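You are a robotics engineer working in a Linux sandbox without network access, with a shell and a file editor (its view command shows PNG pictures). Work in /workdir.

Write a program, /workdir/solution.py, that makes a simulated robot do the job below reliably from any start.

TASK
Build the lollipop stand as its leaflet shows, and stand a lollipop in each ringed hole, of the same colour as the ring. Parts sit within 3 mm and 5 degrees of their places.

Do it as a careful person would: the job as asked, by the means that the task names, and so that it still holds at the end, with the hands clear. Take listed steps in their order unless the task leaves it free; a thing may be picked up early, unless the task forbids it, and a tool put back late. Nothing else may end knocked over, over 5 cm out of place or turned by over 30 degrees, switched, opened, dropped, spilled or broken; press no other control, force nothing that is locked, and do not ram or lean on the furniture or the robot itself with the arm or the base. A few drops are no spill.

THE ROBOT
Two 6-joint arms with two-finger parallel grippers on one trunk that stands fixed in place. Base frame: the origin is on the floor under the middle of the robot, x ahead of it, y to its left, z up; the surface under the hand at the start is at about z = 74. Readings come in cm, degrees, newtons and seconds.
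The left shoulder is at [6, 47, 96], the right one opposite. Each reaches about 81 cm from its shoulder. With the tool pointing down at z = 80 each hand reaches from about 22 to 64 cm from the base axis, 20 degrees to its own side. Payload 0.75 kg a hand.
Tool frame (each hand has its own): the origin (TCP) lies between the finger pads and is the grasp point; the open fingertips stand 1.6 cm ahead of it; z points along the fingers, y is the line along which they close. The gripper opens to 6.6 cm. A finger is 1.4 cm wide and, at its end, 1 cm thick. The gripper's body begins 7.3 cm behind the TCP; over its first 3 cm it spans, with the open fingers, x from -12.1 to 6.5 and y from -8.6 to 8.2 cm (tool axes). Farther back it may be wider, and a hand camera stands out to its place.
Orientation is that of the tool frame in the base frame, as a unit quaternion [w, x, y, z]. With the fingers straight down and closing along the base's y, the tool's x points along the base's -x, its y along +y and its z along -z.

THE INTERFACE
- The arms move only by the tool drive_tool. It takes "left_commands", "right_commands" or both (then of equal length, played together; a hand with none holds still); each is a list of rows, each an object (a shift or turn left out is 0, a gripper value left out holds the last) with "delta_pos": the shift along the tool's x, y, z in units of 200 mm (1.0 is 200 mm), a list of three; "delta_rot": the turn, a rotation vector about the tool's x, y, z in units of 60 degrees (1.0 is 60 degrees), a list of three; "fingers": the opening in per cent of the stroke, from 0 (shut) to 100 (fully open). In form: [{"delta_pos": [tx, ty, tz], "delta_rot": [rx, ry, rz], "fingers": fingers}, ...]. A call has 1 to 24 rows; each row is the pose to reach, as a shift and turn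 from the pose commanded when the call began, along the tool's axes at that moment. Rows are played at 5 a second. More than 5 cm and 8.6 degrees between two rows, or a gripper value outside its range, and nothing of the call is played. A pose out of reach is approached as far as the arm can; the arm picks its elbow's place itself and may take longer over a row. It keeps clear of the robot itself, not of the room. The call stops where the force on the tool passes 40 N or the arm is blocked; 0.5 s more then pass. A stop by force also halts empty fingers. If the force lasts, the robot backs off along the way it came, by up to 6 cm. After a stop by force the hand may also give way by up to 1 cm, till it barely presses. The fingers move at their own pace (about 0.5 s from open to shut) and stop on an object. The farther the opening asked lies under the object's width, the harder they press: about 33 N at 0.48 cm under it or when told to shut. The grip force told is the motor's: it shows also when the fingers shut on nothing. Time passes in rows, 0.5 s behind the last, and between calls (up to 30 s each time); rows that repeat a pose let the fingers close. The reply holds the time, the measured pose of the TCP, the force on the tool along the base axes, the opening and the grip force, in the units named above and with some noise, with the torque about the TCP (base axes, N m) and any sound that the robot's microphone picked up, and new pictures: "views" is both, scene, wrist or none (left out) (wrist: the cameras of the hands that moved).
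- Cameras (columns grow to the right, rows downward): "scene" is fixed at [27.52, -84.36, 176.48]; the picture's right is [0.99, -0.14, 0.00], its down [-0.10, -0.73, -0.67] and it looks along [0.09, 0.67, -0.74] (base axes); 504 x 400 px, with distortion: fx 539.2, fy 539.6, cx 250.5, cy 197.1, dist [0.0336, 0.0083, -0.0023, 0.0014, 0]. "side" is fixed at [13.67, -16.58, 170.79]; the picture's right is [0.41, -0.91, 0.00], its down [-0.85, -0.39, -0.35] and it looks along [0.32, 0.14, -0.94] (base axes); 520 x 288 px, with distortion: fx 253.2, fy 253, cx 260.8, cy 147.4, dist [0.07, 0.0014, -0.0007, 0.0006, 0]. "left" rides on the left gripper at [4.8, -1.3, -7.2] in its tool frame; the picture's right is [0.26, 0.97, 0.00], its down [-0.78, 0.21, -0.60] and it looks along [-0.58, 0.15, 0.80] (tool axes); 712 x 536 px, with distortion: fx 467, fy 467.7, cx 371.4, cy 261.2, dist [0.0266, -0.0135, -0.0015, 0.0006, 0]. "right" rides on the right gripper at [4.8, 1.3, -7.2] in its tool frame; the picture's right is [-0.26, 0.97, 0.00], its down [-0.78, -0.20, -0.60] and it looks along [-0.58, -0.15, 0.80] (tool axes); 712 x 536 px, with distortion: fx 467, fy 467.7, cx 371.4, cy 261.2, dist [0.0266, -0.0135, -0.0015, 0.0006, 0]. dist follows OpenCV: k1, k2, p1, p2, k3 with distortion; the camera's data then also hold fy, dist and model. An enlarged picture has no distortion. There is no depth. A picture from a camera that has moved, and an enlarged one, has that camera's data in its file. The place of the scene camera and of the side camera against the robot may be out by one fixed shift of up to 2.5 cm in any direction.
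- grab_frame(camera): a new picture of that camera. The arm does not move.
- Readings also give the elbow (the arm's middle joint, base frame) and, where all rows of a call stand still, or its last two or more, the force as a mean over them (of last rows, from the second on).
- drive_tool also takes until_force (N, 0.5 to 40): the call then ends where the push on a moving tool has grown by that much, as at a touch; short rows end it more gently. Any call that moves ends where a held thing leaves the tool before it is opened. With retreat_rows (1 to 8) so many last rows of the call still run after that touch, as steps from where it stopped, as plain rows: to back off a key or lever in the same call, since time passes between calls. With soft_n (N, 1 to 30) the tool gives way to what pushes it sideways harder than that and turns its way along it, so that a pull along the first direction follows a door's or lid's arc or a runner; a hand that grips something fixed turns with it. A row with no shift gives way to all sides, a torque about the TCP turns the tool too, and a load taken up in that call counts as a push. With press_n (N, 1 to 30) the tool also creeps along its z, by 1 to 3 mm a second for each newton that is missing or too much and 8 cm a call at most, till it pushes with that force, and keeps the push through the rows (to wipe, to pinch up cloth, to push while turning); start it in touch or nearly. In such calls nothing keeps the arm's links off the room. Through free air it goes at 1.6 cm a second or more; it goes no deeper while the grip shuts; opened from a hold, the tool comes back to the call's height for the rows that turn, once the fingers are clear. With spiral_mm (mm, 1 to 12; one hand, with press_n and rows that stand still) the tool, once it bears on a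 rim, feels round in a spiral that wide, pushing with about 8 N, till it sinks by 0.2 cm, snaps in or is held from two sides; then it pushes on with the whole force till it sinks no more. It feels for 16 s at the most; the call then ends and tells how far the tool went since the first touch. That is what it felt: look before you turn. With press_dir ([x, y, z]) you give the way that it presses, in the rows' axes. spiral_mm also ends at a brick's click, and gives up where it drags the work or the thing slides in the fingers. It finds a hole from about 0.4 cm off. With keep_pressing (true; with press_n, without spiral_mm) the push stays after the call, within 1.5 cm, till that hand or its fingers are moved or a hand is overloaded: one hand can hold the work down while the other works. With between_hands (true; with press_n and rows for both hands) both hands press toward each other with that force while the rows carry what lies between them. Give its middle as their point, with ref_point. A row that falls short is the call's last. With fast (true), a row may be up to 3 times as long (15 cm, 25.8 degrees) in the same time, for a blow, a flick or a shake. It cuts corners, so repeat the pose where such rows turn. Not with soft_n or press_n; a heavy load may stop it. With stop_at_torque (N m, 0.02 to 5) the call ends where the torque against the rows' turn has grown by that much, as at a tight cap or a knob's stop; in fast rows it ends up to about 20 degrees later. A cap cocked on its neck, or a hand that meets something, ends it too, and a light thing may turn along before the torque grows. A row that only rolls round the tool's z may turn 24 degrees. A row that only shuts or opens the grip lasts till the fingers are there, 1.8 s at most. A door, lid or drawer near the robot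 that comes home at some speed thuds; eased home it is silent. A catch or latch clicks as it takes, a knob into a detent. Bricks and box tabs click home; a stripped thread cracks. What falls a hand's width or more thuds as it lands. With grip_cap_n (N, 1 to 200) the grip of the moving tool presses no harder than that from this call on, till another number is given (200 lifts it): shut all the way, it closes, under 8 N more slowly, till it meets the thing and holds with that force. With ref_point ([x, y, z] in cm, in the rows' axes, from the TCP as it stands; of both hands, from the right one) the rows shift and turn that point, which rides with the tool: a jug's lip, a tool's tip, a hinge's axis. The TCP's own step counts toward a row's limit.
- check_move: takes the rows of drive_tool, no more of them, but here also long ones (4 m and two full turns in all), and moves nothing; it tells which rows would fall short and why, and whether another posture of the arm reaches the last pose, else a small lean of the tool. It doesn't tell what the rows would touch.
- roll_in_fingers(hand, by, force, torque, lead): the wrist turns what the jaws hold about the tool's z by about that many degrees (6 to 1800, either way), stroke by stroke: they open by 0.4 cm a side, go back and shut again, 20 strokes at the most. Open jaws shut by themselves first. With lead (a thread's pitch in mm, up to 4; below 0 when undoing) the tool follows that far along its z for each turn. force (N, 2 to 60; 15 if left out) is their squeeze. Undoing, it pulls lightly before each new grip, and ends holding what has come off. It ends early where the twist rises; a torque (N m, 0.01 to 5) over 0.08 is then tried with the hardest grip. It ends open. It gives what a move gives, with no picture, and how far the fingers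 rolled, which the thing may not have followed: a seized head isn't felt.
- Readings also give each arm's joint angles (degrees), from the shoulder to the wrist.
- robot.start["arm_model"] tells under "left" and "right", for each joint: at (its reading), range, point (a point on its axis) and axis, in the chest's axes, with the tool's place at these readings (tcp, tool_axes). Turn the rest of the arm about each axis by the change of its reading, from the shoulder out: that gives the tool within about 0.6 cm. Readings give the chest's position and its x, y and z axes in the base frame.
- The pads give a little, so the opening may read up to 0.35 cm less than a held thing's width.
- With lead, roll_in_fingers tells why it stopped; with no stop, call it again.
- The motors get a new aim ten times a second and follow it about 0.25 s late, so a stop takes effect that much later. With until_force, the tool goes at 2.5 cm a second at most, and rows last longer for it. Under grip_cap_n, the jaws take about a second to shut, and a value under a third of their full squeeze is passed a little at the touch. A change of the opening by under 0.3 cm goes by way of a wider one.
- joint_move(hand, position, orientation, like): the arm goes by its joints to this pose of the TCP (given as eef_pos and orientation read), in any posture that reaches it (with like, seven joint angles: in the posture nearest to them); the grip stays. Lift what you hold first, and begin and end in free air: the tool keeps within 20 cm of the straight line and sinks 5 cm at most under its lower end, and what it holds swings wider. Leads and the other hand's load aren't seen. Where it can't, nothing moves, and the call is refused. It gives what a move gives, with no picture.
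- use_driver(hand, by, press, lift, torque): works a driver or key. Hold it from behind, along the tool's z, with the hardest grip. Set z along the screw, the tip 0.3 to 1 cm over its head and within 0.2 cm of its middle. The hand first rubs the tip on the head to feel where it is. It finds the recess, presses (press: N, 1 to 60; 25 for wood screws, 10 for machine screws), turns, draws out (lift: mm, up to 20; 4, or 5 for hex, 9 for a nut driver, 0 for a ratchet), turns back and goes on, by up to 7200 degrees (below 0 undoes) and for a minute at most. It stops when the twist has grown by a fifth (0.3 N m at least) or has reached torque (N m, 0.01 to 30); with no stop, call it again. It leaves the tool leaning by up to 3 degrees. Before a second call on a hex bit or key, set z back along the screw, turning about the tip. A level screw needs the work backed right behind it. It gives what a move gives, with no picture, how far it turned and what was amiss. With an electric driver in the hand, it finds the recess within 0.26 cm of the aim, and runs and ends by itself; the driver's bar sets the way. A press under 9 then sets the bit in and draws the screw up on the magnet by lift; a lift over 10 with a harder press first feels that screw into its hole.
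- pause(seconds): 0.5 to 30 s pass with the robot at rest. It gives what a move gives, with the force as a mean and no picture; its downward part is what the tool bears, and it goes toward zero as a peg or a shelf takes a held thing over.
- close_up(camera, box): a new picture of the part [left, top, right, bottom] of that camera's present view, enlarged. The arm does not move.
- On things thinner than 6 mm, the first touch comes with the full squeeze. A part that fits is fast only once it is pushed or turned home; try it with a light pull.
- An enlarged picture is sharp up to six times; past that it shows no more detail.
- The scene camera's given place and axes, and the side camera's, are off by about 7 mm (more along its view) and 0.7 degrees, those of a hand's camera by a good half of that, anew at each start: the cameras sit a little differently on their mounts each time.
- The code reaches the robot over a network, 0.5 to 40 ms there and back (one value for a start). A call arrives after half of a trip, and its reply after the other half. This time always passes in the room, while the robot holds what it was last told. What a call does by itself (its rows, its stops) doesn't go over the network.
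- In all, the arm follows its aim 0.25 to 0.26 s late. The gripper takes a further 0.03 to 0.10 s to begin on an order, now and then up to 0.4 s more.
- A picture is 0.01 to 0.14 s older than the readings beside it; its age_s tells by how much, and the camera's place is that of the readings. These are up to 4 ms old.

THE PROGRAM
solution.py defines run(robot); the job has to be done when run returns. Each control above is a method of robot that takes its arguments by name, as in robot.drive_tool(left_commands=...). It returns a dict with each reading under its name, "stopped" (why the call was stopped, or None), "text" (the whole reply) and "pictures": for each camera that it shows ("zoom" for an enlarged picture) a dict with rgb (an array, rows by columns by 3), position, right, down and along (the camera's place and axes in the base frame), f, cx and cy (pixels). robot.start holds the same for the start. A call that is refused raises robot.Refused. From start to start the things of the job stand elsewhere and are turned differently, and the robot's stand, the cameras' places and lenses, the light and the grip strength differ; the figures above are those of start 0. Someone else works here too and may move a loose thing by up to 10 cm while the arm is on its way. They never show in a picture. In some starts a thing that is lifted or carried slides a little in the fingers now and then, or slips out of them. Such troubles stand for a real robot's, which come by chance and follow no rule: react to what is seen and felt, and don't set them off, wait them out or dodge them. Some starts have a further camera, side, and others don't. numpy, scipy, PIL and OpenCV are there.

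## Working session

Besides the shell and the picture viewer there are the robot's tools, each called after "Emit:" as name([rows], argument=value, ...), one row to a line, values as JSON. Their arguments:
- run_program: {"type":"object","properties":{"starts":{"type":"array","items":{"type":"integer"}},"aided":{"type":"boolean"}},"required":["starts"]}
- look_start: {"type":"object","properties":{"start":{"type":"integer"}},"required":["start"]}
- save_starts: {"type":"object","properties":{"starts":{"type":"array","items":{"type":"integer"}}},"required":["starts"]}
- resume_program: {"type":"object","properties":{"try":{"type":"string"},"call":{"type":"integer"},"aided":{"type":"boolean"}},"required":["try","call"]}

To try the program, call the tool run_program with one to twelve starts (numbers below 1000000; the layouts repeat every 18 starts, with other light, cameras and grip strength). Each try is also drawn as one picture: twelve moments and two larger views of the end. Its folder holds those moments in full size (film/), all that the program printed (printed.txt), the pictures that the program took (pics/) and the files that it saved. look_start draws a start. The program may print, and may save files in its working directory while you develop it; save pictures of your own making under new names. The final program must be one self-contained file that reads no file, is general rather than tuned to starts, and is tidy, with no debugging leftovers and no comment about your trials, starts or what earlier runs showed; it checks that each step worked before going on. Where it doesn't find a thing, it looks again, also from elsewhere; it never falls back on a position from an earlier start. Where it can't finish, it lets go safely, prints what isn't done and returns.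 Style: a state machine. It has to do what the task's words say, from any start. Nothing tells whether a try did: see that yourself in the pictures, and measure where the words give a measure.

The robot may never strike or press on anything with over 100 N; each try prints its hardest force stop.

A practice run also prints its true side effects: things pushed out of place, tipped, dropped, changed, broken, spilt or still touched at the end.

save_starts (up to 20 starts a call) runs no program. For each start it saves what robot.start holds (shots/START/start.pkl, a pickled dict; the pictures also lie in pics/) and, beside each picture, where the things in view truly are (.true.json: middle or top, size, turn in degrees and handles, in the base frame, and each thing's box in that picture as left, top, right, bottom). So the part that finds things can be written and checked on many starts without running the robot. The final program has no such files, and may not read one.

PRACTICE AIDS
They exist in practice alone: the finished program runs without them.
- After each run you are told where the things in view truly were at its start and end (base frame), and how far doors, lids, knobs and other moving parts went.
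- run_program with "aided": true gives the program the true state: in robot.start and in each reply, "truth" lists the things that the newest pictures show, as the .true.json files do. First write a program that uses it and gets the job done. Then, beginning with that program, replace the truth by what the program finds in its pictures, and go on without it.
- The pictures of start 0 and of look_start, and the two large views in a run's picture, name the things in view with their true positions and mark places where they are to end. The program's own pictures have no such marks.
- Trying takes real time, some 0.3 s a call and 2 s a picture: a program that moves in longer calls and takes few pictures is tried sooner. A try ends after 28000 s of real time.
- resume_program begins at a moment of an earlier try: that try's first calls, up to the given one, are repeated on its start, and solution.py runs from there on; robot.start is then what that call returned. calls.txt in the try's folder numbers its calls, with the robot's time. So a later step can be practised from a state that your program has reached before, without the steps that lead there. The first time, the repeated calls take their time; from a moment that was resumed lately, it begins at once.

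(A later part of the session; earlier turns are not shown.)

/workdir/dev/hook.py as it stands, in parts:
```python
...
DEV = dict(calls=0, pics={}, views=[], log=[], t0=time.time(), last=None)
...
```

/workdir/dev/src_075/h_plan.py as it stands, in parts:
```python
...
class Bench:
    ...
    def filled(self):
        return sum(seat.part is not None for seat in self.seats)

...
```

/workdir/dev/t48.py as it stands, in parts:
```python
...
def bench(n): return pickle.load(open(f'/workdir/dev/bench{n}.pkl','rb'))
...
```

```bash
cd /workdir; cat runs/076_402/printed.txt 2>/dev/null | head -60; ls runs/076_402 | head; cat dev/build.sh; cat dev/stop2.py; cat dev/t92.py
```

```text
#!/bin/sh
# usage: build.sh [final | extra files]
cd /workdir
if [ "$1" = final ]; then cat src/*.py | grep -v '^ *dev_\(print\|note\)(' > solution.py; else cat src/*.py dev/hook.py "$@" > solution.py; fi
python3 -m py_compile solution.py

def _stop(job, name):
    DEV['rec'] = DEV.get('rec', 0) + (name == 'recover')
    return DEV['rec'] >= 9
DEV['stop'] = _stop
from devlib import *
import builtins
os.chdir('/tmp'); exec(compile(open('/workdir/dev/hook.py').read(),'hook','exec'))
P=builtins.print
S=pickle.load(open('/workdir/runs/072_start333/states.pkl','rb'))
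k,name,data=[s for s in S if s[1]=='choose' and s[0]==284][0]
job,_=_thaw(data,None); b=job.bench
p=[l for l in b.lollipops if l.colour=='blue'][0]
P('base',b.base.pose[:3,3],heading(b.base.pose[:3,0]))
L=inv(b.base.pose)
P('blue head',apply(L,p.pose[:3,3]),'stick',L[:3,:3]@-p.pose[:3,2])
lf=b.table.leaflet; P('leaflet',lf)
for s in b.clutter:
    if hasattr(s,'half'): P(apply(L,s.frame[:3,3]), s.half, s.radius, s.frame[:3,:3].round(2).tolist())
for sub,name in ((b.solids(p),'all'),([s for s in b.solids(p) if s is not lf],'no leaflet'),([ROBOT_BODY,table_top(-0.4),*b.clutter],'no stand'),([s for s in b.solids(p) if not any(np.allclose(getattr(s,'frame',0),t.frame) for t in b.sign.solids())],'no sign')):
    P(name,[(t.arm.name,p.holds.index(t.hold),len(t.costs),round(t.costs.min(),1)) for h in p.holds for t in b.takes(p,p.pose,h,sub)])ls: cannot access 'runs/076_402': No such file or directory
```

```bash
cd /workdir; cat src/k_job.py; cat dev/hook.py; ls runs/076_start402 runs/076_start402/pics | head -40; cat runs/076_start402/printed.txt
```

```text
# ---------------------------------------------------------------- the job

MOST_EFFORT, MOST_LOOKS, MOST_TRIES, MOST_PUSHES, MOST_LEAN = 60, 3, 4, 16, 2.4
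SLIDING = (0, 0, 1), (0.3, 0.3, 0)  # how far the stand may have turned and slid on the table
SURVEY = ((-13, 5), (-13, 18), (-12, 32), (1, 34), (12, 34), (22, 30), (11, 18), (12, 5))


def spread_out(postures, costs, count, taken):
    """Picks postures that are at ease and differ as much as they can, in a short order."""
    scale = np.array([25, 15, 20, 50, 25, 90])
    chosen = []
    for _ in range(count):
        distance = np.min([norm((postures - q) / scale) for q in [taken, *chosen]], 0)
        chosen.append(postures[np.argmax(distance - costs)])
    ordered = [taken]
    while chosen:
        ordered.append(chosen.pop(np.argmin([np.abs(q - ordered[-1]).max() for q in chosen])))
    return ordered[1:]


class Job:
    """The state machine: each state is a method that returns the next one, or raises a Setback.

    at first     find_base -> calibrate_arms -> find_parts (-> survey -> find_parts) -> choose
    into a seat  choose -> approach -> grasp -> carry -> line_up -> insert -> release -> check -> choose
    on the way   carry -> lay_down -> release -> choose;  carry -> hand_over -> carry;  approach -> nudge -> survey
    at the end   choose -> inspect (-> approach -> straighten -> choose)
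    set back     recover -> regain -> carry, while the part is still held;  else recover -> survey
    """

    def __init__(self, robot):
        self.arms = [Arm(robot, 'right'), Arm(robot, 'left')]
        self.arms[1].other, self.arms[0].other = self.arms
        self.bench = Bench(self.arms)
        self.base = self.bench.base
        self.chance = np.random.default_rng(0)
        self.is_calibrated = False
        self.views, self.looks, self.leans = [], 0, []
        self.move, self.aim, self.before, self.postures, self.tries = None, None, None, [], 0

    def work(self, state):
        """Runs the states. It gives up after too many moves and setbacks without a further seat filled."""
        effort, most_filled = 0, 0
        while state and effort < MOST_EFFORT:
            try:
                state = state()
            except (Setback, ValueError) as setback:
                print(f'Setback: {setback}.')
                state = self.recover
            effort += (state == self.choose) + 3 * (state == self.recover)
            if state == self.choose and self.bench.filled() > most_filled:
                effort, most_filled = 0, self.bench.filled()
        self.finish()

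    # -- getting about and looking

    def obstacles(self, arm):
        """What the arm must keep clear of. Until the table is mapped, it counts as covered with tall things."""
        solids = [arm.other.solid()]
        if self.base.pose is None:
            return solids + [ROBOT_BODY, table_top(16), block(WORLD, (50, 120), (-100, 100), (0, TABLE + 30))]
        if self.bench.table is None:
            solids += [block(self.base.pose, (14, 60), (-100, 100), (-3, 26)), table_top(14.5)]
        return solids + self.bench.solids()

    def park(self, arm):
        goal = arm.chain.joints(pose(tool_axes(0, 30, 0), (38, arm.side * 50, TABLE + 32)))
        goal[3:] = 0, 60, np.clip(arm.read[5], -120, 120)
        if np.abs(goal - arm.read)[:3].max() > 8:
            arm.travel(goal, self.obstacles(arm))

    def sight_postures(self, arm, target, distances, leans, rolls=(0, 180), steepest=50):
        poses = np.concatenate([arm.viewpoints(target, d, leans, rolls) for d in distances])
        slant = angle_between((poses @ arm.camera)[:, :3, 3] - target, UP)
        q, strain, room = arm.rate(poses, self.obstacles(arm) + [table_top(14.5)])
        good = (room > 2) & (slant < steepest)
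        return q[good], strain[good], slant[good]

    def look_at(self, arm, target, slant=0, points=None):
        """A view of a target from about this far off the vertical, showing as many of the points as it can."""
        q, strain, slants = self.sight_postures(arm, target, (34, 40, 46), np.arange(-15, 76, 10))
        if not len(q):
            return None
        costs = strain + np.abs(slants - slant) / 25 + np.abs(q - arm.read).max(1) / 120
        if points is not None:
            costs += 5 * (1 - arm.share_shown(arm.chain.tool(q), points, self.bench.things()))
        arm.travel(q[np.argmin(costs)], self.obstacles(arm), FULL_GAP, look=True)
        return arm.view()

    def look_around(self, arm):
        """Looks at each part of the table on the arm's side; each further round goes to other viewpoints."""
        for x, y in SURVEY:
            target = apply(self.base.pose, (x, arm.side * y, -Base.size[2]))
            around = target + [(0, 0, 0), (5, 0, 0), (-5, 0, 0), (0, 5, 0), (0, -5, 0)]
            if np.min(sum(view.shows(around, 45) for view in self.views)) < 3 + 2 * self.looks:
                aside = self.chance.uniform(-4, 4, 3) * [1, 1, 0] * bool(self.looks)
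                self.views += filter(None, [self.look_at(arm, target + aside, 15 * self.looks)])

    def look_at_stand(self, arm):
        """Two views of the stand, which bring its place up to date. If the base's rings are covered, its rim tells."""
        bench, base = self.bench, self.base
        boards = [board for board in (base, bench.shelf) if not bench.is_loose(board)]
        points = np.vstack([board.landmarks() for board in boards])
        targets = apply(base.pose, [(-2, -3, 7), (-2, 3, 7)])
        views = [view for target, slant in zip(targets, (45, 25)) if (view := self.look_at(arm, target, slant, points))]
        known, covariance = base.pose, doubt(0.01, 0.01) + doubt(*SLIDING)

        def fit_near(guess):
            bench.move_stand(base, guess)
            return fit_outline(bench.bare_outline(base, base.pose), views, base.pose, covariance, (20, 12, 8, 4, 3))

        finds = (fit.pose for view in views if (fit := find_board(base, view, known[2, 3])))
        fit = next(filter(base.is_seen, map(fit_near, itertools.chain([known], finds))), None) or fit_near(known)
        if fit.matched('rim') <= 20 or fit.share('rim') <= 0.4:
            raise Setback('the base is not where it was')
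        bench.move_stand(base, fit.pose)
        return views

    def close_views(self):
        """Views of the part to be taken, from near its grip and with the tool turned as for the grip."""
        arm, part = self.move.arm, self.move.part
        shifts = np.stack(grid((0, -3, 3, 6), (0, -2.5, 2.5, -5, 5), (-APPROACH, -8, -11)), -1)
        poses = part.pose @ inv(self.move.held) @ pose(p=shifts)
        q, strain, room = arm.rate(poses, self.obstacles(arm), FULL_GAP)
        strays, sizes = pose(p=np.stack(grid((-0.8, 0.8), (-0.8, 0.8), [0]), -1)), np.zeros(len(poses))
        for i in np.flatnonzero(room > 1):
            eye = (inv(part.pose) @ poses[i] @ arm.camera)[:3, 3]
            points = np.vstack([edge.points for edge in part.outline(eye)])
            shown = arm.pictures(poses[i] @ strays, apply(part.pose, points))
            flat = np.float32(points @ turn_onto(UP, unit(eye)))[shown.any(0), :2]
            sizes[i] = shown.mean() * math.sqrt(cv2.contourArea(cv2.convexHull(flat))) if len(flat) else 0
        if not sizes.any():
            arm.travel(arm.joints(poses[0]), self.obstacles(arm), self.move.hold.opening, look=True)
            yield arm.view()
            return
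        merits = np.where(sizes > 0, sizes / sizes.max() - 0.02 * norm(shifts) - 0.1 * np.minimum(strain, 5), -np.inf)
        for _ in range(MOST_LOOKS):
            best = np.argmax(merits)
            arm.travel(q[best], self.obstacles(arm), FULL_GAP, look=True)
            yield arm.view()
            merits -= 0.5 * (norm(shifts - shifts[best]) < 4)

    # -- states: getting to know the table

    def find_base(self):
        def views():
            yield from (arm.view() for arm in self.arms)
            for x, y in ((45, 0), (45, -20), (45, 20), (32, 0), (58, 0)):
                arm = self.arms[y > 0]
                self.park(arm.other)
                yield self.look_at(arm, np.array([x, y, TABLE]), self.chance.uniform(0, 30))
        for view in filter(None, views()):
            fit = find_board(self.base, view, TABLE + Base.size[2])
            if fit:
                self.base.pose = levelled(fit.pose)
                return self.calibrate_arms
        raise Setback('the base is not to be seen')

    def calibrate_arms(self):
        """Each camera views the base from many postures, which tells how far its arm's readings are out."""
        self.views, sightings = [], []
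        for arm in self.arms:
            self.park(arm.other)
            middle = apply(self.base.pose, (-1.5, 0, 0))
            q, strain, _ = self.sight_postures(arm, middle, (24, 30), np.arange(-10, 71, 10), range(-135, 181, 45), 40)
            for goal in spread_out(q, 0.7 * strain, 8, arm.read) if len(q) else ():
                arm.travel(goal, self.obstacles(arm), look=True)
                view = arm.view()
                self.views.append(view)
                fit = find_board(self.base, view, self.base.pose[2, 3])
                if fit:
                    sightings.append((view, Fit(view.local(fit.pose), fit.information, fit.counts)))
            if sum(view.arm == arm.name for view, _ in sightings) < 4:
                raise Setback(f'the {arm.name} camera has too few views of the base')
            self.base.pose, misfits = calibrate(self.arms, sightings, self.base.pose)
            dev_print(arm.name, misfits, arm.errors, self.base.pose[:3, 3], heading(self.base.pose[:3, 0]))
            if np.median(misfits) > 3:
                raise Setback(f'the views of the {arm.name} camera disagree')
            for view in self.views:
                viewer = self.arms[view.arm == 'left']
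                view.at = viewer.chain.tool(view.joints) @ viewer.camera
            self.look_around(arm)
        self.is_calibrated = True
        return self.find_parts

    def survey(self):
        for arm in self.arms:
            self.park(arm.other)
            if not self.views:
                self.views = self.look_at_stand(arm)
                self.bench.check_seats(self.views)
            self.look_around(arm)
        return self.find_parts

    def find_parts(self):
        """Looks again while a part is missing; a doubtful find only counts in the last round."""
        self.looks += 1
        self.bench.find_parts(self.views, 0.5 if self.looks < MOST_LOOKS else 0.2)
        if self.bench.missing() and self.looks < MOST_LOOKS:
            return self.survey
        self.views, self.looks = [], 0
        return self.choose

    # -- states: moving one part

    def choose(self):
        self.move, self.postures, self.tries = None, [], 0
        if self.bench.filled() == len(self.bench.seats):
            return self.inspect
        move = self.bench.next_move()
        if not move < NO_MOVE:
            raise Setback('no part that is next in turn can be reached')
        self.move = move
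        return self.approach

    def approach(self):
        """Takes a close look at the part and brings the open fingers before it."""
        move = self.move
        arm, part, hinge = move.arm, move.part, pose(p=move.part.pose[:3, 3])
        self.park(arm.other)
        covariance = doubt((0.7, 0.7, 8), (0.4, 0.4, 0.1), inv(part.pose) @ hinge)
        fits = (part.refit([view], part.pose, covariance, hinge) for view in self.close_views())
        fit = next(filter(part.is_located, fits), None)
        if fit:
            part.pose, tool = fit.pose, fit.pose @ inv(move.held)
            if not np.isfinite(arm.access(tool[None], self.bench.solids(), move.hold.opening, -0.15)[0]):
                return self.choose
            arm.travel(arm.joints(tool @ shift(z=-APPROACH)), self.obstacles(arm), move.hold.opening, look=True)
            self.before = arm.view()
            last = fit_outline(part.outline, [self.before], part.pose, doubt(1, 0.15), (12, 8, 5, 4))
            if part.is_unmoved(last, fit):
                return getattr(self, move.action)
        if self.bench.is_loose(part):
            part.pose = None
        raise Setback(f'the {part.name} is not where it was')

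    def close_in(self):
        arm, tool = self.move.arm, self.move.part.pose @ inv(self.move.held)
        for _ in range(3):
            if not arm.arrive(tool, -2.5 * tool[:3, 2]) or norm(arm.tool[:3, 3] - tool[:3, 3]) < 0.2:
                break
        dev_print('     miss', arm.tool[:3, 3] - tool[:3, 3], 'F', DEV['last'][arm.name + '_wrist_force'])
        return tool

    def nudge(self):
        """Pushes a part away from what it lies against, and then looks where it has got to."""
        arm, part, sweep, dip = self.move.arm, self.move.part, self.move.sweep, self.move.hold.dip
        tool = self.close_in()
        if dip:
            arm.glide(shift(z=-dip) @ tool)
            dev_print('     dip', arm.tool[:3, 3] - tool[:3, 3], 'F', DEV['last'][arm.name + '_wrist_force'])
        arm.glide(shift(z=max(arm.tool[2, 3] - tool[2, 3], 0) - dip) @ tool @ pose(p=sweep))
        dev_print('     swept', inv(tool)[:3] @ arm.tool[:, 3], 'F', DEV['last'][arm.name + '_wrist_force'])
        arm.slide(shift(z=LIFT) @ arm.tool)
        self.bench.nudged.append(part)
        return self.survey

    def straighten(self):
        """Pushes the sign from its lean until its tab lies along one side of the slot, where friction holds it."""
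        move = self.move
        arm, tool = move.arm, move.part.pose @ inv(move.held)
        arm.slide(tool)
        for share in (0.2, 1):
            arm.arrive(tool @ pose(p=share * move.sweep), -0.7 * tool[:3, :3] @ move.sweep)
            dev_print('     miss', (inv(tool @ pose(p=share * move.sweep)) @ arm.tool)[:3, 3], move.sweep)
        move.part.pose = move.goal
        arm.slide(tool)
        arm.slide(tool @ shift(z=-APPROACH))
        return self.choose

    def grasp(self):
        move = self.move
        arm, part = move.arm, move.part
        part.pose = start = part.eased()
        tool = self.close_in()
        if move.hold.dip:
            arm.glide(tool @ shift(z=move.hold.dip))
        arm.set_gap(0)
        dev_print('     gap', arm.gap)
        if not move.hold.is_filled(arm.gap):
            raise Setback(f'the fingers missed the {part.name}')
        part.pose = None
        self.carry_as(part.settled(move.held, move.hold))
        arm.slide(shift(z=LIFT) @ arm.tool, look=bool(move.seat))
        self.check_grip()
        if move.seat:
            view, is_from_holder = arm.view(), isinstance(part, (Post, Sign)) and abs(start[2, 2]) > 0.9
            if is_from_holder and has_holder_risen(self.before, view, start[:3, 3]):
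                arm.load = NO_LOAD
                arm.slide(tool)
                raise Setback(f'the {part.name} is jammed in its holder')
            self.measure_held(view, (2, 4, 2), (0.3, 0.1, 0.3))
< truncated lines 295-464 >
        """Lowers the part into its seat, with a light push and a wiggle where it catches."""
        move = self.move
        arm, part, tool, mouth = move.arm, move.part, self.over_goal(0), move.seat.entries().mean(0)
        arm.arrive(shift(z=part.depth - 0.4) @ tool, 1.5 * UP, learn=0)
        dev_note(self, 'entry')
        arm.bear(shift(z=part.depth / 3 + part.drop) @ tool, np.zeros((2, 3)), mouth)
        dev_note(self, 'half')
        for down, sideways in part.pushes:
            wiggle = rz(np.arange(0, 720 * bool(sideways), 60))[:, :, 0] * sideways
            arm.bear(shift(z=part.drop) @ tool, np.vstack([wiggle, np.zeros((2, 3))]) - down * UP, mouth)
            dev_note(self, f'push {down}')
            if self.offsets()[:, 2].max() < 0.1 + 2 * part.drop or norm(arm.force) > 20:
                break
        arm.bear(arm.tool, np.zeros((2, 3)), mouth)
        if self.offsets()[:, 2].max() < 0.8 and self.is_seen_in():
            return self.release
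        arm.slide(shift(z=part.depth + 1.5 - self.offsets()[:, 2].min()) @ arm.tool)
        return self.line_up

    def is_seen_in(self):
        """Whether the free hand's camera, if it watches, shows the held part down in its seat."""
        move, views = self.move, list(self.watch(1))
        fit = self.bench.sight(move.seat, move.part, move.arm.tool @ self.aim, views)
        return not views or self.bench.is_home(move.seat, move.part, fit, 0.8)

    def release(self):
        move = self.move
        arm = move.arm
        move.part.pose, arm.load = move.goal, NO_LOAD
        arm.set_gap(move.hold.release)
        tool = arm.tool
        arm.glide(tool @ shift(z=-2))
        arm.slide(tool @ shift(z=-APPROACH), look=bool(move.seat))
        return self.check if move.seat else self.choose

    def check(self):
        move = self.move
        move.seat.part, views = move.part, [move.arm.view()]
        views += self.watch(1)
        with contextlib.suppress(Setback):
            self.anchor(views[0], False)
        fit = self.bench.sight(move.seat, move.part, move.part.pose, views)
        if not self.bench.is_home(move.seat, move.part, fit):
            raise Setback(f'the {move.part.name} is not in its seat')
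        return self.choose

    # -- states: putting things right, and ending

    def recover(self):
        """Gets the hands clear after a setback. A part that is still held is carried on; else all is found anew."""
        move = self.move
        if not self.is_calibrated:
            return self.find_base
        if move and len(move.arm.load) and move.hold.is_filled(move.arm.gap):
            self.back_off(move.arm, shift(z=3) @ move.arm.tool)
            return self.regain
        if move:
            self.move, move.arm.load = None, NO_LOAD
            self.bench.failures.append(move)
            move.arm.set_gap(move.hold.opening)
            self.back_off(move.arm, move.arm.tool @ shift(z=-3))
        self.views = []
        return self.survey

    def back_off(self, arm, tool):
        if np.isfinite(arm.strain(arm.chain.joints(tool))) and tool[2, 3] < TABLE + 30:
            arm.slide(tool)

    def regain(self):
        """Finds the stand and the held part anew. After too many tries the part is laid down, to be taken afresh."""
        move, bench = self.move, self.bench
        self.tries += 1
        if self.tries <= MOST_TRIES:
            self.look_at_stand(move.arm.other)
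            self.measure_held(move.arm.view(), (2, 8, 2), (0.6, 0.05, 0.6))
        self.park(move.arm.other)
        take, onward = Take(move.arm, move.part, move.hold, move.held[None], np.zeros(1)), NO_MOVE
        is_usable = self.tries <= MOST_TRIES and np.isfinite(move.part.grip_cost(take.helds)[0])
        if move.seat and (is_usable or move.part.resting is None):
            onward, self.tries = bench.setting(take, move.seat, bench.solids()), self.tries % MOST_TRIES
        if not onward < NO_MOVE and move.part.resting is not None:
            bench.failures.append(move)
            onward = bench.laying(take, *bench.spots(move.part))
        if not onward < NO_MOVE:
            onward = bench.letting_go(move)
        if not onward < NO_MOVE:
            raise Setback(f'there is no place for the {move.part.name}')
        self.move, self.aim, self.postures = onward, onward.held, []
        return self.carry

    def inspect(self):
        self.views = []
        for arm in self.arms:
            self.park(arm.other)
            self.views += self.look_at_stand(arm)
        self.bench.check_seats(self.views)
        if self.bench.filled() < len(self.bench.seats):
            return self.survey
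        lean = self.bench.lean(self.views)
        self.leans.append(lean)
        dev_print('     lean', np.round(self.leans, 2), 'past', self.push_length())
        if abs(lean) < min(MOST_LEAN, 1.4 + 0.1 * len(self.leans)) or len(self.leans) > MOST_PUSHES:
            return None
        move = self.bench.straightening(lean, self.push_length())
        self.move = move if move < NO_MOVE else None
        return self.move and self.approach

    def push_length(self):
        """How far past upright to push the sign's top, allowing for the side to which earlier pushes have erred.

        With its tab in the middle of the slot it would only rock from side to side, so then it is pushed right over.
        """
        if abs(self.leans[-1]) < MOST_LEAN:
            return 0.65
        errors = [np.sign(after) for before, after in zip(self.leans, self.leans[1:]) if abs(before) >= MOST_LEAN]
        return np.clip(0.12 + 0.08 * np.sign(self.leans[-1]) * sum(errors), -0.2, 0.6)

    def finish(self):
        """Lets go of what is still held, takes the hands clear and tells what is not done."""
        for arm in self.arms:
            with contextlib.suppress(Setback):
                if len(arm.load):
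                    move = self.bench.letting_go(self.move)
                    if move < NO_MOVE:
                        arm.travel(arm.joints(move.goal @ inv(move.held)), self.obstacles(arm))
                    arm.load = NO_LOAD
                if self.move and self.move.arm is arm:
                    arm.set_gap(min(arm.gap + 1.1, FULL_GAP))
                    self.back_off(arm, arm.tool @ shift(z=-APPROACH))
                self.park(arm)
        empty = [seat.name for seat in self.bench.seats if seat.part is None]
        print('Not in place: ' + ', '.join(empty) + '.' if empty else 'The stand is built and filled.')
        if self.leans and abs(self.leans[-1]) >= MOST_LEAN:
            print(f'The sign still leans by {abs(self.leans[-1]):.0f} degrees.')


def run(robot):
    job = Job(robot)
    job.work(job.find_base)


# ================================================================ development hook
import pickle, time, traceback, os, sys
np.set_printoptions(precision=2, suppress=True, linewidth=220)
import builtins
_LOG = open('log.txt', 'w'); _TAIL = []
def print(*a):
    builtins.print(*a, file=_LOG, flush=True); s = ' '.join(map(str, a)); _TAIL.append(s[:170])
    if s.startswith(('Setback', 'EXC', 'Not in', 'The stand', 'real')): builtins.print('[%d %.0fs]' % (DEV['calls'] + DEV['base_calls'], DEV['last']['clock']), s)
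DEV = dict(calls=0, pics={}, views=[], log=[], t0=time.time(), last=None)
class Tap:
    def __init__(self, robot):
        self._robot = robot; self.Refused = robot.Refused; self.start = robot.start
        self._note(self.start)
    def _note(self, r):
        if 'clock' in r: DEV['last'] = r
        if r.get('truth'): DEV['truth'] = r['truth']
        for c, p in (r.get('pictures') or {}).items():
            p['id'] = (c, DEV['pics'].get(c, 0)); DEV['pics'][c] = p['id'][1] + 1
    def __getattr__(self, name):
        f = getattr(self._robot, name)
        def call(**kw):
            r = f(**kw); DEV['calls'] += 1; self._note(r)
            DEV['log'].append((DEV['calls'], name, kw, {k: v for k, v in r.items() if k not in ('pictures', 'text')}))
            for k in r:
                if 'reach' in k or k == 'heard' or 'short' in k: print('  !!', DEV['calls'] + DEV['base_calls'], k, r[k])
            return r
        return call
_view_init = View.__init__
def _init(self, picture, at, gains=None, mount=None, gap=None):
    _view_init(self, picture, at, gains, mount, gap)
    self.id, self.gains, self.call, self.mount, self.gap = picture.get('id'), gains, DEV['calls'], mount, gap
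    DEV['views'].append(self)
    for v in DEV['views'][:-4]:
        if not getattr(v, 'kept', 0) and sys.getrefcount(v) < 5: v.rgb = v.clear = v.tint = None
View.__init__ = _init
def _dump():
    pickle.dump([dict(id=v.id, at=v.at, gains=v.gains, mount=v.mount, gap=v.gap, arm=v.arm, joints=v.joints, call=v.call) for v in DEV['views']], open('views.pkl', 'wb'))
    pickle.dump(DEV['log'], open('log.pkl', 'wb'))
_run = run
def run(robot):
    try:
        (dev_run if 'dev_run' in globals() else _run)(Tap(robot))
    except Exception:
        print('EXCEPTION', ''.join(traceback.format_exc().splitlines(True)[-5:]))
    finally:
        _dump(); builtins.print('filled', sum(s.part is not None for s in DEV['job'].bench.seats)); print('real %.0f s, cpu %.0f s' % (time.time() - DEV['t0'], time.process_time()))

import io, base64, zlib
class _P(pickle.Pickler):
    def persistent_id(self, o):
        if isinstance(o, Tap): return ('robot',)
        if isinstance(o, View): return ('none',)
        if isinstance(o, dict) and o and all(isinstance(v, tuple) and len(v) == 2 and getattr(v[1], 'ndim', 0) == 3 for v in o.values()): return ('none',)
        if o is NOT_FOUND: return ('class', 'NOT_FOUND')
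        if isinstance(o, type) and globals().get(o.__name__) is o: return ('class', o.__name__)
        if o is NO_MOVE: return ('class', 'NO_MOVE')
        if isinstance(o, dict) and 'rgb' in o: return ('none',)
class _U(pickle.Unpickler):
    def persistent_load(self, p):
        return self.robot if p[0] == 'robot' else globals()[p[1]] if p[0] == 'class' else None
def _thaw(data, robot):
    u = _U(io.BytesIO(zlib.decompress(data))); u.robot = robot
    return u.load()
def _freeze(job, name):
    f = io.BytesIO(); _P(f).dump((job, name)); return zlib.compress(f.getvalue())
DEV['states'] = []; DEV['fits'] = []; DEV['base_calls'] = 0
def _wrap_state(name):
    f = getattr(Job, name)
    def state(self):
        DEV['job'] = self
        m = self.move; k = DEV['calls'] + DEV['base_calls']
        DEV['states'].append((k, name, _freeze(self, name)))
        print('[%d %.0fs] %s' % (k, DEV['last']['clock'], name), (m.part.name, m.arm.name, round(float(m.cost), 1), 'seat' if m.seat else m.goal[:2, 3], m.action + str(np.round(m.sweep, 1)) if m.action != 'grasp' else 'h%d' % m.part.holds.index(m.hold)) if name == 'approach' else '')
        if DEV.get('halt') or DEV.get('stop') and DEV['stop'](self, name): DEV['halt'] = 1; return None
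        out = f(self)
        if name == 'find_parts': print('   ', '; '.join('%s %s' % (p.name.split()[0], 'MISSING' if p.pose is None else p.pose[:3, 3].round(1)) for p in self.bench.parts if self.bench.is_loose(p)))
        return out
    state.__name__ = name
    setattr(Job, name, state)
for _n in 'find_base calibrate_arms survey find_parts choose approach nudge straighten set_upright grasp carry hand_over lay_down line_up insert release check recover regain inspect finish'.split():
    if hasattr(Job, _n): _wrap_state(_n)
def _logged(f):
    def g(outline, views, guess, *a, **k):
        DEV['depth'] = DEV.get('depth', 0) + 1
        try: F = f(outline, views, guess, *a, **k)
        finally: DEV['depth'] -= 1
        if not DEV['depth'] and DEV['states'] and DEV['states'][-1][1] not in ('find_base', 'calibrate_arms', 'find_parts', 'survey'):
            o = getattr(outline, '__self__', None)
            if o is None: o = dict(zip(outline.__code__.co_freevars, (c.cell_contents for c in outline.__closure__))).get('part')
            DEV['fits'].append(dict(call=DEV['calls'] + DEV['base_calls'], state=DEV['states'][-1][1], kind=type(o).__name__, name=getattr(o, 'name', '?'), views=[(v.id, v.at) for v in views], guess=guess, pose=F.pose, counts=F.counts))
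            d = to_twist(inv(guess) @ F.pose)
            if DEV.get('loud', 1): print('     fit%d' % (len(DEV['fits']) - 1), getattr(o, 'name', '?'), 'turn', d[:3].round(1), 'move', F.pose[:3, 3] - guess[:3, 3], ' '.join('%s %d/%d' % (n, c[2], c[1]) for n, c in sorted(F.counts.items()) if c[1]))
        return F
    return g
fit_outline = _logged(fit_outline)
for _c in (Part, Lollipop):
    _c.refit = (lambda f: lambda self, *a: _logged(lambda o, *b: f(self, *b))(self.outline, *a))(_c.refit)
Bench.sight = (lambda f: lambda self, seat, part, at, views: _logged(lambda o, *b: f(self, seat, part, at, views))(part.outline, views, at))(Bench.sight)
dev_print = print
def dev_note(job, what):
    m = job.move; a = m.arm; r = DEV['last']; d = to_twist(inv(m.goal) @ a.tool @ job.aim)
    print('    ', what, 'off', job.offsets().ravel(), 'turn', (m.goal[:3, :3] @ d[:3]).round(1), 'F', r[a.name + '_wrist_force'], 'dq', a.command - a.read, 'gap', a.gap)
_play = Arm.play
def _play_logged(self, path, *a, **k):
    try: return _play(self, path, *a, **k)
    finally: DEV['log'][-1][3]['cmd'] = (self.name, self.command, self.read)
Arm.play = _play_logged
_dump0 = _dump
def _dump():
    _dump0(); pickle.dump(DEV['states'], open('states.pkl', 'wb')); pickle.dump(DEV['fits'], open('fits.pkl', 'wb'))
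def dev_print(*a):
    if a[0].strip() != '?': print(*a)
runs/076_start402:
calls.txt
film
film.png
pics
printed.txt
solution.py

runs/076_start402/pics:
000_left.json
000_left.png
000_right.json
000_right.png
000_scene.json
000_scene.png
000_side.json
000_side.png
004_right.json
004_right.png
007_right.json
007_right.png
008_right.json
008_right.png
010_right.json
010_right.png
011_right.json
011_right.png
013_right.json
013_right.png
014_right.json
014_right.png
016_right.json
016_right.png
017_right.json
017_right.png
018_right.json
018_right.png
020_right.json
020_right.png
021_right.json
Setback: the shelf is not where it was.
Setback: the orange lollipop is not where it was.
Setback: no part that is next in turn can be reached.
Setback: no part that is next in turn can be reached.
Setback: no part that is next in turn can be reached.
Setback: no part that is next in turn can be reached.
Setback: no part that is next in turn can be reached.
Setback: no part that is next in turn can be reached.
Setback: no part that is next in turn can be reached.
Setback: no part that is next in turn can be reached.
Setback: no part that is next in turn can be reached.
Setback: no part that is next in turn can be reached.
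Setback: no part that is next in turn can be reached.
Setback: no part that is next in turn can be reached.
Setback: no part that is next in turn can be reached.
Setback: no part that is next in turn can be reached.
Setback: no part that is next in turn can be reached.
Not in place: red lollipop.
```

```bash
cd /workdir; cat > dev/stop3.py <<'EOF'

def _stop(job, name):
    DEV['rec'] = DEV.get('rec', 0) + (name == 'recover')
    return DEV['rec'] >= 4 or job.bench.filled() >= 4
DEV['stop'] = _stop
EOF
dev/build.sh dev/stop3.py
```

```text
(no output)
```

View /workdir/runs/076_start402/film.png

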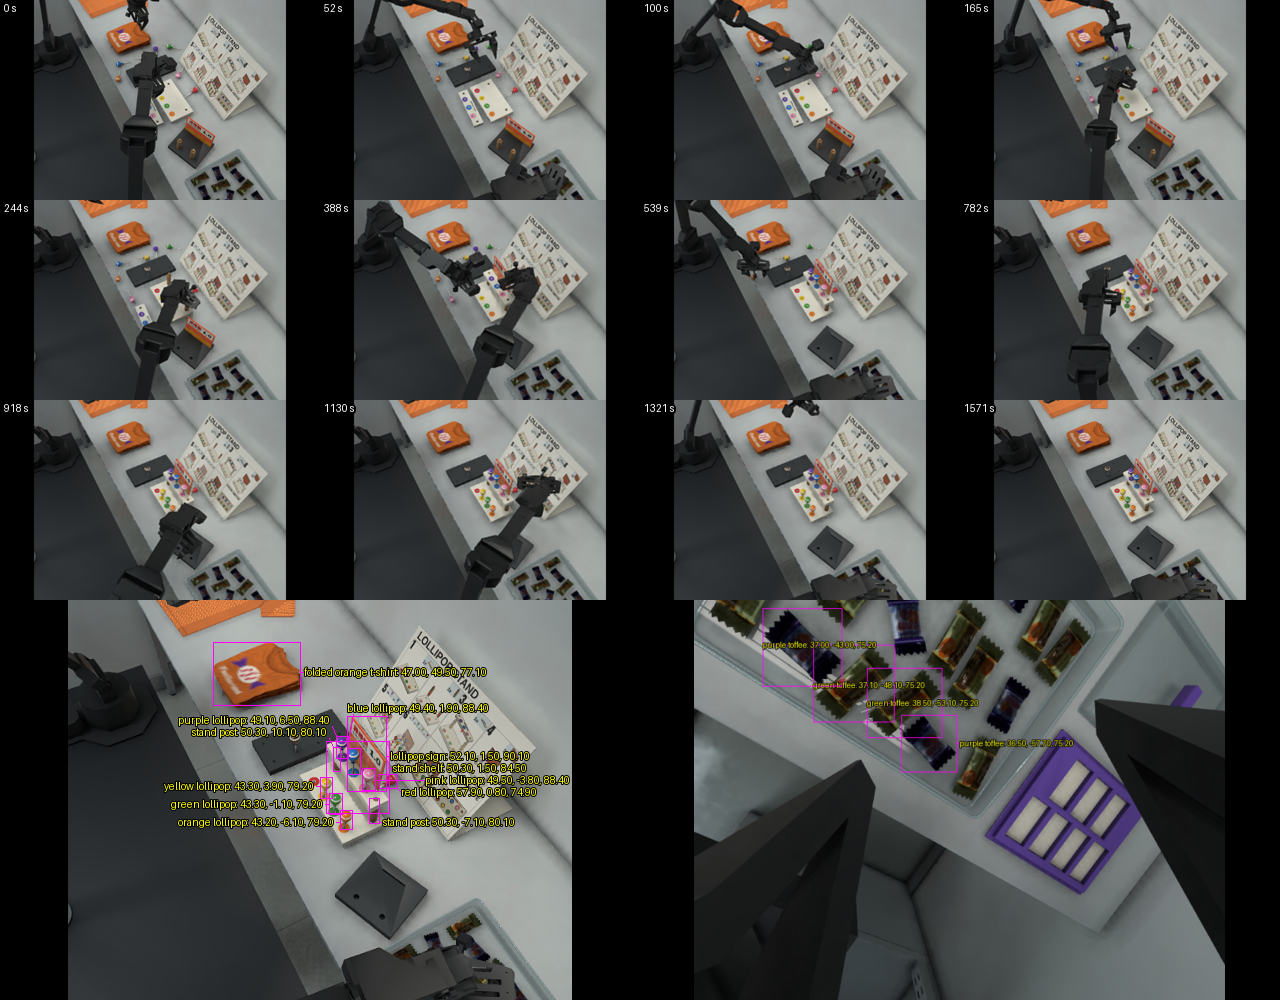

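Emit:
run_program(starts=[402], aided=true)

```text
start 402: the program ran to its end; ended at 463 s after 182 calls; force stops 0; side effects: none; picture: runs/077_start402/film.png
truly, at the start (base frame, cm): stand post middle [37.6, -21.7, 79.5], turned -68.0 degrees; stand post middle [40.1, -28.2, 79.5], turned -68.0 degrees; stand shelf middle [36.1, 2.7, 74.9], turned -94.0 degrees; lollipop sign middle [47.4, -21.6, 80.7], turned -68.0 degrees; purple lollipop middle [55.0, 32.8, 74.9], turned 165.0 degrees; blue lollipop middle [36.2, 34.6, 74.9], turned -96.0 degrees; pink lollipop middle [60.1, 14.7, 75.3], turned -57.0 degrees; red lollipop middle [57.9, 0.8, 74.9], turned 97.0 degrees; yellow lollipop middle [46.3, 33.2, 74.9], turned 58.0 degrees; green lollipop middle [65.7, 31.7, 74.9], turned -125.0 degrees; orange lollipop middle [30.6, 28.1, 74.9], turned -32.0 degrees; brown lollipop middle [43.4, 19.7, 78.8], turned -129.0 degrees; stand base middle [46.8, 1.5, 75.3], turned -90.0 degrees; lollipop holder middle [46.8, 23.0, 75.0], turned -90.0 degrees; folded orange t-shirt middle [47.0, 49.5, 77.1], turned -89.0 degrees; folded orange t-shirt middle [47.3, 50.0, 75.0], turned -91.0 degrees
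truly, at the end (base frame, cm): stand post middle [50.3, -7.0, 80.1], turned -38.0 degrees; stand post middle [50.3, 10.2, 80.1], turned 12.0 degrees; stand shelf middle [50.3, 1.6, 84.5], turned -90.0 degrees; lollipop sign middle [51.9, 1.7, 90.1], turned -90.0 degrees; purple lollipop middle [55.0, 32.8, 74.9], turned 165.0 degrees; blue lollipop middle [36.2, 34.6, 74.9], turned -96.0 degrees; pink lollipop middle [30.3, 13.3, 74.9], turned -6.0 degrees; red lollipop middle [34.2, -12.2, 74.9], turned 90.0 degrees; yellow lollipop middle [46.3, 33.2, 74.9], turned 58.0 degrees; green lollipop middle [65.7, 31.7, 74.9], turned -125.0 degrees; orange lollipop middle [30.6, 28.1, 74.9], turned -32.0 degrees; brown lollipop middle [43.4, 19.7, 78.8], turned -129.0 degrees; stand base middle [46.8, 1.5, 75.3], turned -90.0 degrees; lollipop holder middle [46.8, 23.0, 75.0], turned -90.0 degrees; lollipop leaflet middle [73.2, 1.5, 87.3], turned -90.0 degrees; parts holder middle [42.9, -23.4, 75.0], turned -68.0 degrees
filled 4
[182 463s] real 290 s, cpu 42 s
```

```bash
cd /workdir; grep -v "fit[0-9]" runs/077_start402/log.txt | cut -c1-420 | head -50; sed -n 1,80p runs/076_start402/calls.txt | cut -c1-140
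```

```text
[0 0s] find_base 
[0 0s] calibrate_arms 
right [0.32 0.51 0.49 0.53 0.26 0.28 0.54 0.53] [ 0.    0.37 -0.88  0.43 -0.41 -3.01 -0.09 -0.22 -0.   -0.   -0.   -0.14 -0.33  0.09 -0.05  0.02 -0.25  0.13] [47.34  1.7  76.68] 0.193486935337606
left [0.32 0.51 0.49 0.53 0.25 0.29 0.54 0.54 0.29 0.4  0.81 0.14 0.45 0.48 0.42 0.47] [-0.12  0.31 -0.08 -0.58 -3.3   0.1   0.05 -0.38 -0.   -0.01  0.11  0.07 -0.02 -0.06  0.   -0.23 -0.42  0.06] [47.74  1.25 76.65] -0.2600490743626775
[35 84s] find_parts 
    shelf [37.   2.4 75.9]; sign [ 48.1 -22.   76.4]; post [ 40.9 -28.5  79.5]; post [ 38.4 -22.   79.6]; pink [58.7 12.8 75.4]; blue [34.4 34.7 75.3]; purple [57.3 35.3 75.4]; orange [30.1 25.4 75.4]; green [64.4 33.1 75.4]; yellow [50.  31.4 75.4]; red [61.8  0.9 75.4]; brown [44.4 19.5 81.9]
[35 84s] choose 
[35 84s] approach ('pink lollipop', 'left', 7.0, array([30.78,  9.83]), 'h0')
[38 103s] grasp 
     miss [ 0.06 -0.07  0.13] F [-3.8, 2.9, 1.6]
     gap 2.6
[42 110s] carry 
[43 115s] lay_down 
[44 117s] release 
[47 123s] choose 
[47 123s] approach ('red lollipop', 'left', 22.0, array([61.12,  0.18]), 'nudge[ 0.  -1.5 -0. ]')
[49 130s] nudge 
     miss [-0.11  0.09  0.05] F [-5.2, 4.0, 1.5]
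     swept [-0.08 -1.13 -0.07] F [-2.6, 2.9, 1.1]
[52 136s] survey 
[71 181s] find_parts 
    shelf [37.   2.5 75.7]; sign [ 48.1 -22.   76.4]; post [ 40.9 -28.5  79.5]; post [ 38.4 -22.   79.4]; pink [31.  10.2 75.4]; blue [34.4 34.8 75.3]; purple [57.3 35.3 75.4]; orange [30.1 25.5 75.3]; green [64.4 33.1 75.4]; yellow [50.  31.4 75.4]; red [61.4  0.4 75.4]; brown [44.4 19.5 81.8]
[71 181s] choose 
[71 181s] approach ('red lollipop', 'left', 14.9, array([ 33.2, -12.7]), 'h4')
[72 196s] choose 
[72 196s] approach ('red lollipop', 'right', 14.2, array([ 38.2 , -12.73]), 'h4')
[75 207s] grasp 
     miss [0.   0.08 0.4 ] F [1.3, 0.7, 0.2]
     gap 0.24
[81 218s] carry 
[82 223s] lay_down 
[83 225s] release 
[86 231s] choose 
[86 231s] approach ('post', 'right', 1.7, 'seat', 'h0')
[89 240s] grasp 
     miss [-0.05  0.04 -0.09] F [-1.7, -0.7, 1.3]
     gap 1.86
[93 247s] carry 
[96 262s] line_up 
     hover off [-0.   -0.03  2.09] turn [ 0.2  0.1 -0.1] F [0.8, 0.7, 0.5] dq [-0.33  0.87  0.23 -0.29  0.07  0.03] gap 1.86
[101 283s] insert 
     entry off [ 0.01 -0.08  1.23] turn [ 0.1 -0.1  0. ] F [-0.6, 0.4, 1.6] dq [-0.28  1.14 -0.09 -0.45  0.08  0.35] gap 1.86
     half off [ 0.04 -0.1   0.72] turn [-0.  0.  0.] F [0.2, 0.9, 1.8] dq [-0.24  1.13  0.19  0.03 -0.24 -0.22] gap 1.86
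     push 1 off [ 0.04 -0.05  0.17] turn [-0.1 -0.3 -0.1] F [-0.5, 0.5, 2.7] dq [-0.38  1.37  0.05  0.06  0.36 -0.13] gap 1.86
     push 2 off [ 0.05 -0.05  0.05] turn [-0.  0.  0.] F [1.8, 0.1, 3.8] dq [-0.26  1.2   0.67 -0.08  0.02 -0.25] gap 1.86
     home? post [-0.2  -0.31 -0.1 ] 0.07866943682172317
[107 291s] release 
[110 296s] check 
     home? post [-0.17 -0.12 -0.05] 1.5042124112614998
[111 296s] choose 
1 2.2 s drive_tool
2 3.0 s joint_move
3 3.9 s drive_tool
4 8.3 s drive_tool
5 9.0 s joint_move
6 10.0 s drive_tool
7 13.4 s drive_tool
8 17.8 s drive_tool
9 22.4 s drive_tool
10 25.8 s drive_tool
11 27.8 s drive_tool
12 30.8 s drive_tool
13 32.4 s drive_tool
14 34.5 s drive_tool
15 36.5 s drive_tool
16 38.1 s drive_tool
17 39.6 s drive_tool
18 41.0 s drive_tool
19 42.8 s drive_tool
20 46.1 s drive_tool
21 49.7 s drive_tool
22 51.7 s drive_tool
23 54.9 s drive_tool
24 56.9 s drive_tool
25 62.3 s drive_tool
26 64.2 s drive_tool
27 66.8 s drive_tool
28 69.8 s drive_tool
29 72.2 s drive_tool
30 75.4 s drive_tool
31 77.2 s drive_tool
32 78.9 s drive_tool
33 80.5 s drive_tool
34 82.3 s drive_tool
35 84.1 s drive_tool
36 100.4 s drive_tool
37 101.4 s drive_tool
38 102.6 s drive_tool
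39 104.8 s drive_tool
40 106.9 s drive_tool
41 108.0 s drive_tool
42 109.6 s drive_tool
43 114.5 s drive_tool
44 116.7 s drive_tool
45 118.2 s drive_tool
46 120.7 s drive_tool
47 122.3 s drive_tool
48 129.1 s drive_tool
49 131.3 s drive_tool
50 138.4 s drive_tool
51 142.4 s drive_tool
52 143.7 s drive_tool
53 145.8 s drive_tool
54 146.9 s drive_tool
55 148.5 s drive_tool
56 154.0 s drive_tool
57 155.3 s drive_tool
58 157.4 s drive_tool
59 161.1 s drive_tool
60 164.7 s drive_tool
61 167.1 s drive_tool
62 169.3 s drive_tool
63 170.2 s drive_tool
64 171.1 s drive_tool
65 172.0 s drive_tool
66 172.0 s grab_frame
67 174.1 s drive_tool
68 176.6 s drive_tool
69 178.1 s drive_tool
70 178.1 s grab_frame
71 183.0 s drive_tool
72 188.7 s drive_tool
73 191.2 s drive_tool
74 192.7 s drive_tool
75 194.8 s drive_tool
76 195.9 s drive_tool
77 197.5 s drive_tool
78 203.2 s drive_tool
79 208.3 s drive_tool
80 210.4 s drive_tool
```

```bash
cd /workdir; ls runs/076_start402/pics/*.png | sed 's/.*\///; s/.png//' | tr '\n' ' ' | cut -c1-1500; echo; sed -n 81,130p runs/076_start402/calls.txt | cut -c1-140 | tr '\n' ';'; echo; ls runs/077_start402/pics/*.png | sed 's/.*\///; s/.png//' | tr '\n' ' ' | cut -c1-900; cat dev/rawnear.py
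```

```text
000_left 000_right 000_scene 000_side 004_right 007_right 008_right 010_right 011_right 013_right 014_right 016_right 017_right 018_right 020_right 021_right 022_right 024_right 025_right 028_left 029_left 031_left 032_left 036_left 037_left 038_left 040_left 041_left 043_left 044_left 045_left 047_left 048_left 051_left 052_left 065_left 067_left 070_right 071_right 075_right 079_right 080_left 081_left 088_left 092_right 093_left 097_right 098_right 101_right 105_right 106_left 109_left 117_left 120_right 121_left 124_right 125_right 126_right 129_right 131_right 132_right 133_right 134_right 135_right 136_right 138_right 139_right 141_left 142_left 143_left 145_left 146_left 147_left 148_left 151_left 152_left 155_left 157_left 160_right 162_right 169_right 172_left 173_right 175_right 176_right 180_right 182_right 183_left 184_left 191_left 194_right 195_left 197_left 198_left 202_left 206_left 207_left 216_left 218_left 219_left 224_left 228_left 229_left 230_left 231_left 240_left 242_left 243_left 246_left 250_left 258_left 260_left 262_left 263_left 267_right 268_right 269_right 270_right 271_right 272_right 273_right 274_right 276_right 277_right 279_left 280_left 281_left 282_left 283_left 284_left 285_left 287_right 289_right 290_right 291_right 292_right 293_right 295_left 296_left 297_left 298_left 299_left 301_left 305_left 308_left 316_left 319_left 320_left 323_left 327_left 336_left 339_left 340_left 344_left 350_left 359_left 362_right 363_right 364_right 36

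81 215.0 s drive_tool;82 220.4 s drive_tool;83 223.2 s drive_tool;84 225.9 s drive_tool;85 228.0 s drive_tool;86 228.9 s drive_tool;87 229.9 s drive_tool;88 233.2 s drive_tool;89 234.1 s drive_tool;90 234.1 s grab_frame;91 235.5 s drive_tool;92 238.0 s drive_tool;93 239.5 s drive_tool;94 239.6 s grab_frame;95 244.1 s drive_tool;96 249.1 s drive_tool;97 250.7 s drive_tool;98 252.4 s drive_tool;99 253.7 s drive_tool;100 255.0 s drive_tool;101 257.0 s drive_tool;102 258.6 s drive_tool;103 263.7 s drive_tool;104 265.7 s drive_tool;105 267.6 s drive_tool;106 269.1 s drive_tool;107 271.1 s drive_tool;108 272.6 s drive_tool;109 274.8 s drive_tool;110 278.8 s drive_tool;111 282.2 s drive_tool;112 283.6 s drive_tool;113 285.4 s drive_tool;114 287.2 s drive_tool;115 288.8 s drive_tool;116 290.4 s drive_tool;117 292.4 s drive_tool;118 307.7 s drive_tool;119 310.0 s drive_tool;120 311.6 s drive_tool;121 313.9 s drive_tool;122 315.0 s drive_tool;123 316.5 s drive_tool;124 321.1 s drive_tool;125 323.3 s drive_tool;126 329.7 s drive_tool;127 330.6 s drive_tool;128 336.0 s drive_tool;129 341.2 s drive_tool;130 343.8 s drive_tool;
000_left 000_right 000_scene 000_side 004_right 007_right 008_right 010_right 011_right 013_right 014_right 016_right 017_right 018_right 020_right 021_right 022_right 024_right 025_right 028_left 029_left 031_left 032_left 036_left 037_left 038_left 040_left 041_left 043_left 044_left 045_left 047_left 048_left 051_left 052_left 065_left 067_left 073_right 075_right 076_right 077_right 079_right 080_right 081_right 082_right 083_right 085_right 089_left 090_left 091_left 092_left 093_left 094_left 096_left 099_right 100_right 116_right 117_right 121_right 126_right 127_left 130_left 138_left 141_right 142_left 146_right 147_right 152_right 155_right 156_left 158_left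 164_left 167_right 168_left 171_right 172_right 175_right 177_right 178_left 181_left 194_left 197_right 198_left 202_right 203_right 206_right 208_right 209_left 210_left 217_left 220_right 221_left 
"""rawnear.py RUN x,y,z RADIUS [from,to] : crops of the raw pictures that show a point"""
from devlib import *
run,p,rad=sys.argv[1],np.array(eval(sys.argv[2]),float),float(sys.argv[3]); lo,hi=eval(sys.argv[4]) if len(sys.argv)>4 else (0,9999)
ims=[]
for f in sorted(glob.glob(f'/workdir/runs/{run}/pics/*_[lr]*.json'),key=lambda f:int(os.path.basename(f).split('_')[0])):
    n=int(os.path.basename(f).split('_')[0]); d=json.load(open(f))
    if not lo<=n<=hi: continue
    L=inv(told_pose(d))@np.r_[p,1]
    if L[2]<5 or L[2]>55: continue
    u=np.array([d['cx'],d['cy']])+d['f']*L[:2]/L[2]
    if 80<u[0]<630 and 50<u[1]<400:
        h=int(467*rad/norm(L[:3])); im=cv2.getRectSubPix(cv2.imread(f[:-4]+'png'),(2*h,int(1.5*h)),tuple(map(float,u)))
        im=cv2.resize(im,(280,210),interpolation=cv2.INTER_AREA); cv2.putText(im,os.path.basename(f)[:-5],(4,18),0,0.6,(0,255,255),2); ims.append(im)
print(len(ims)); k=max(1,math.ceil(len(ims)/20)); mont(ims[::k],'/workdir/v/m.png',5,280)
```

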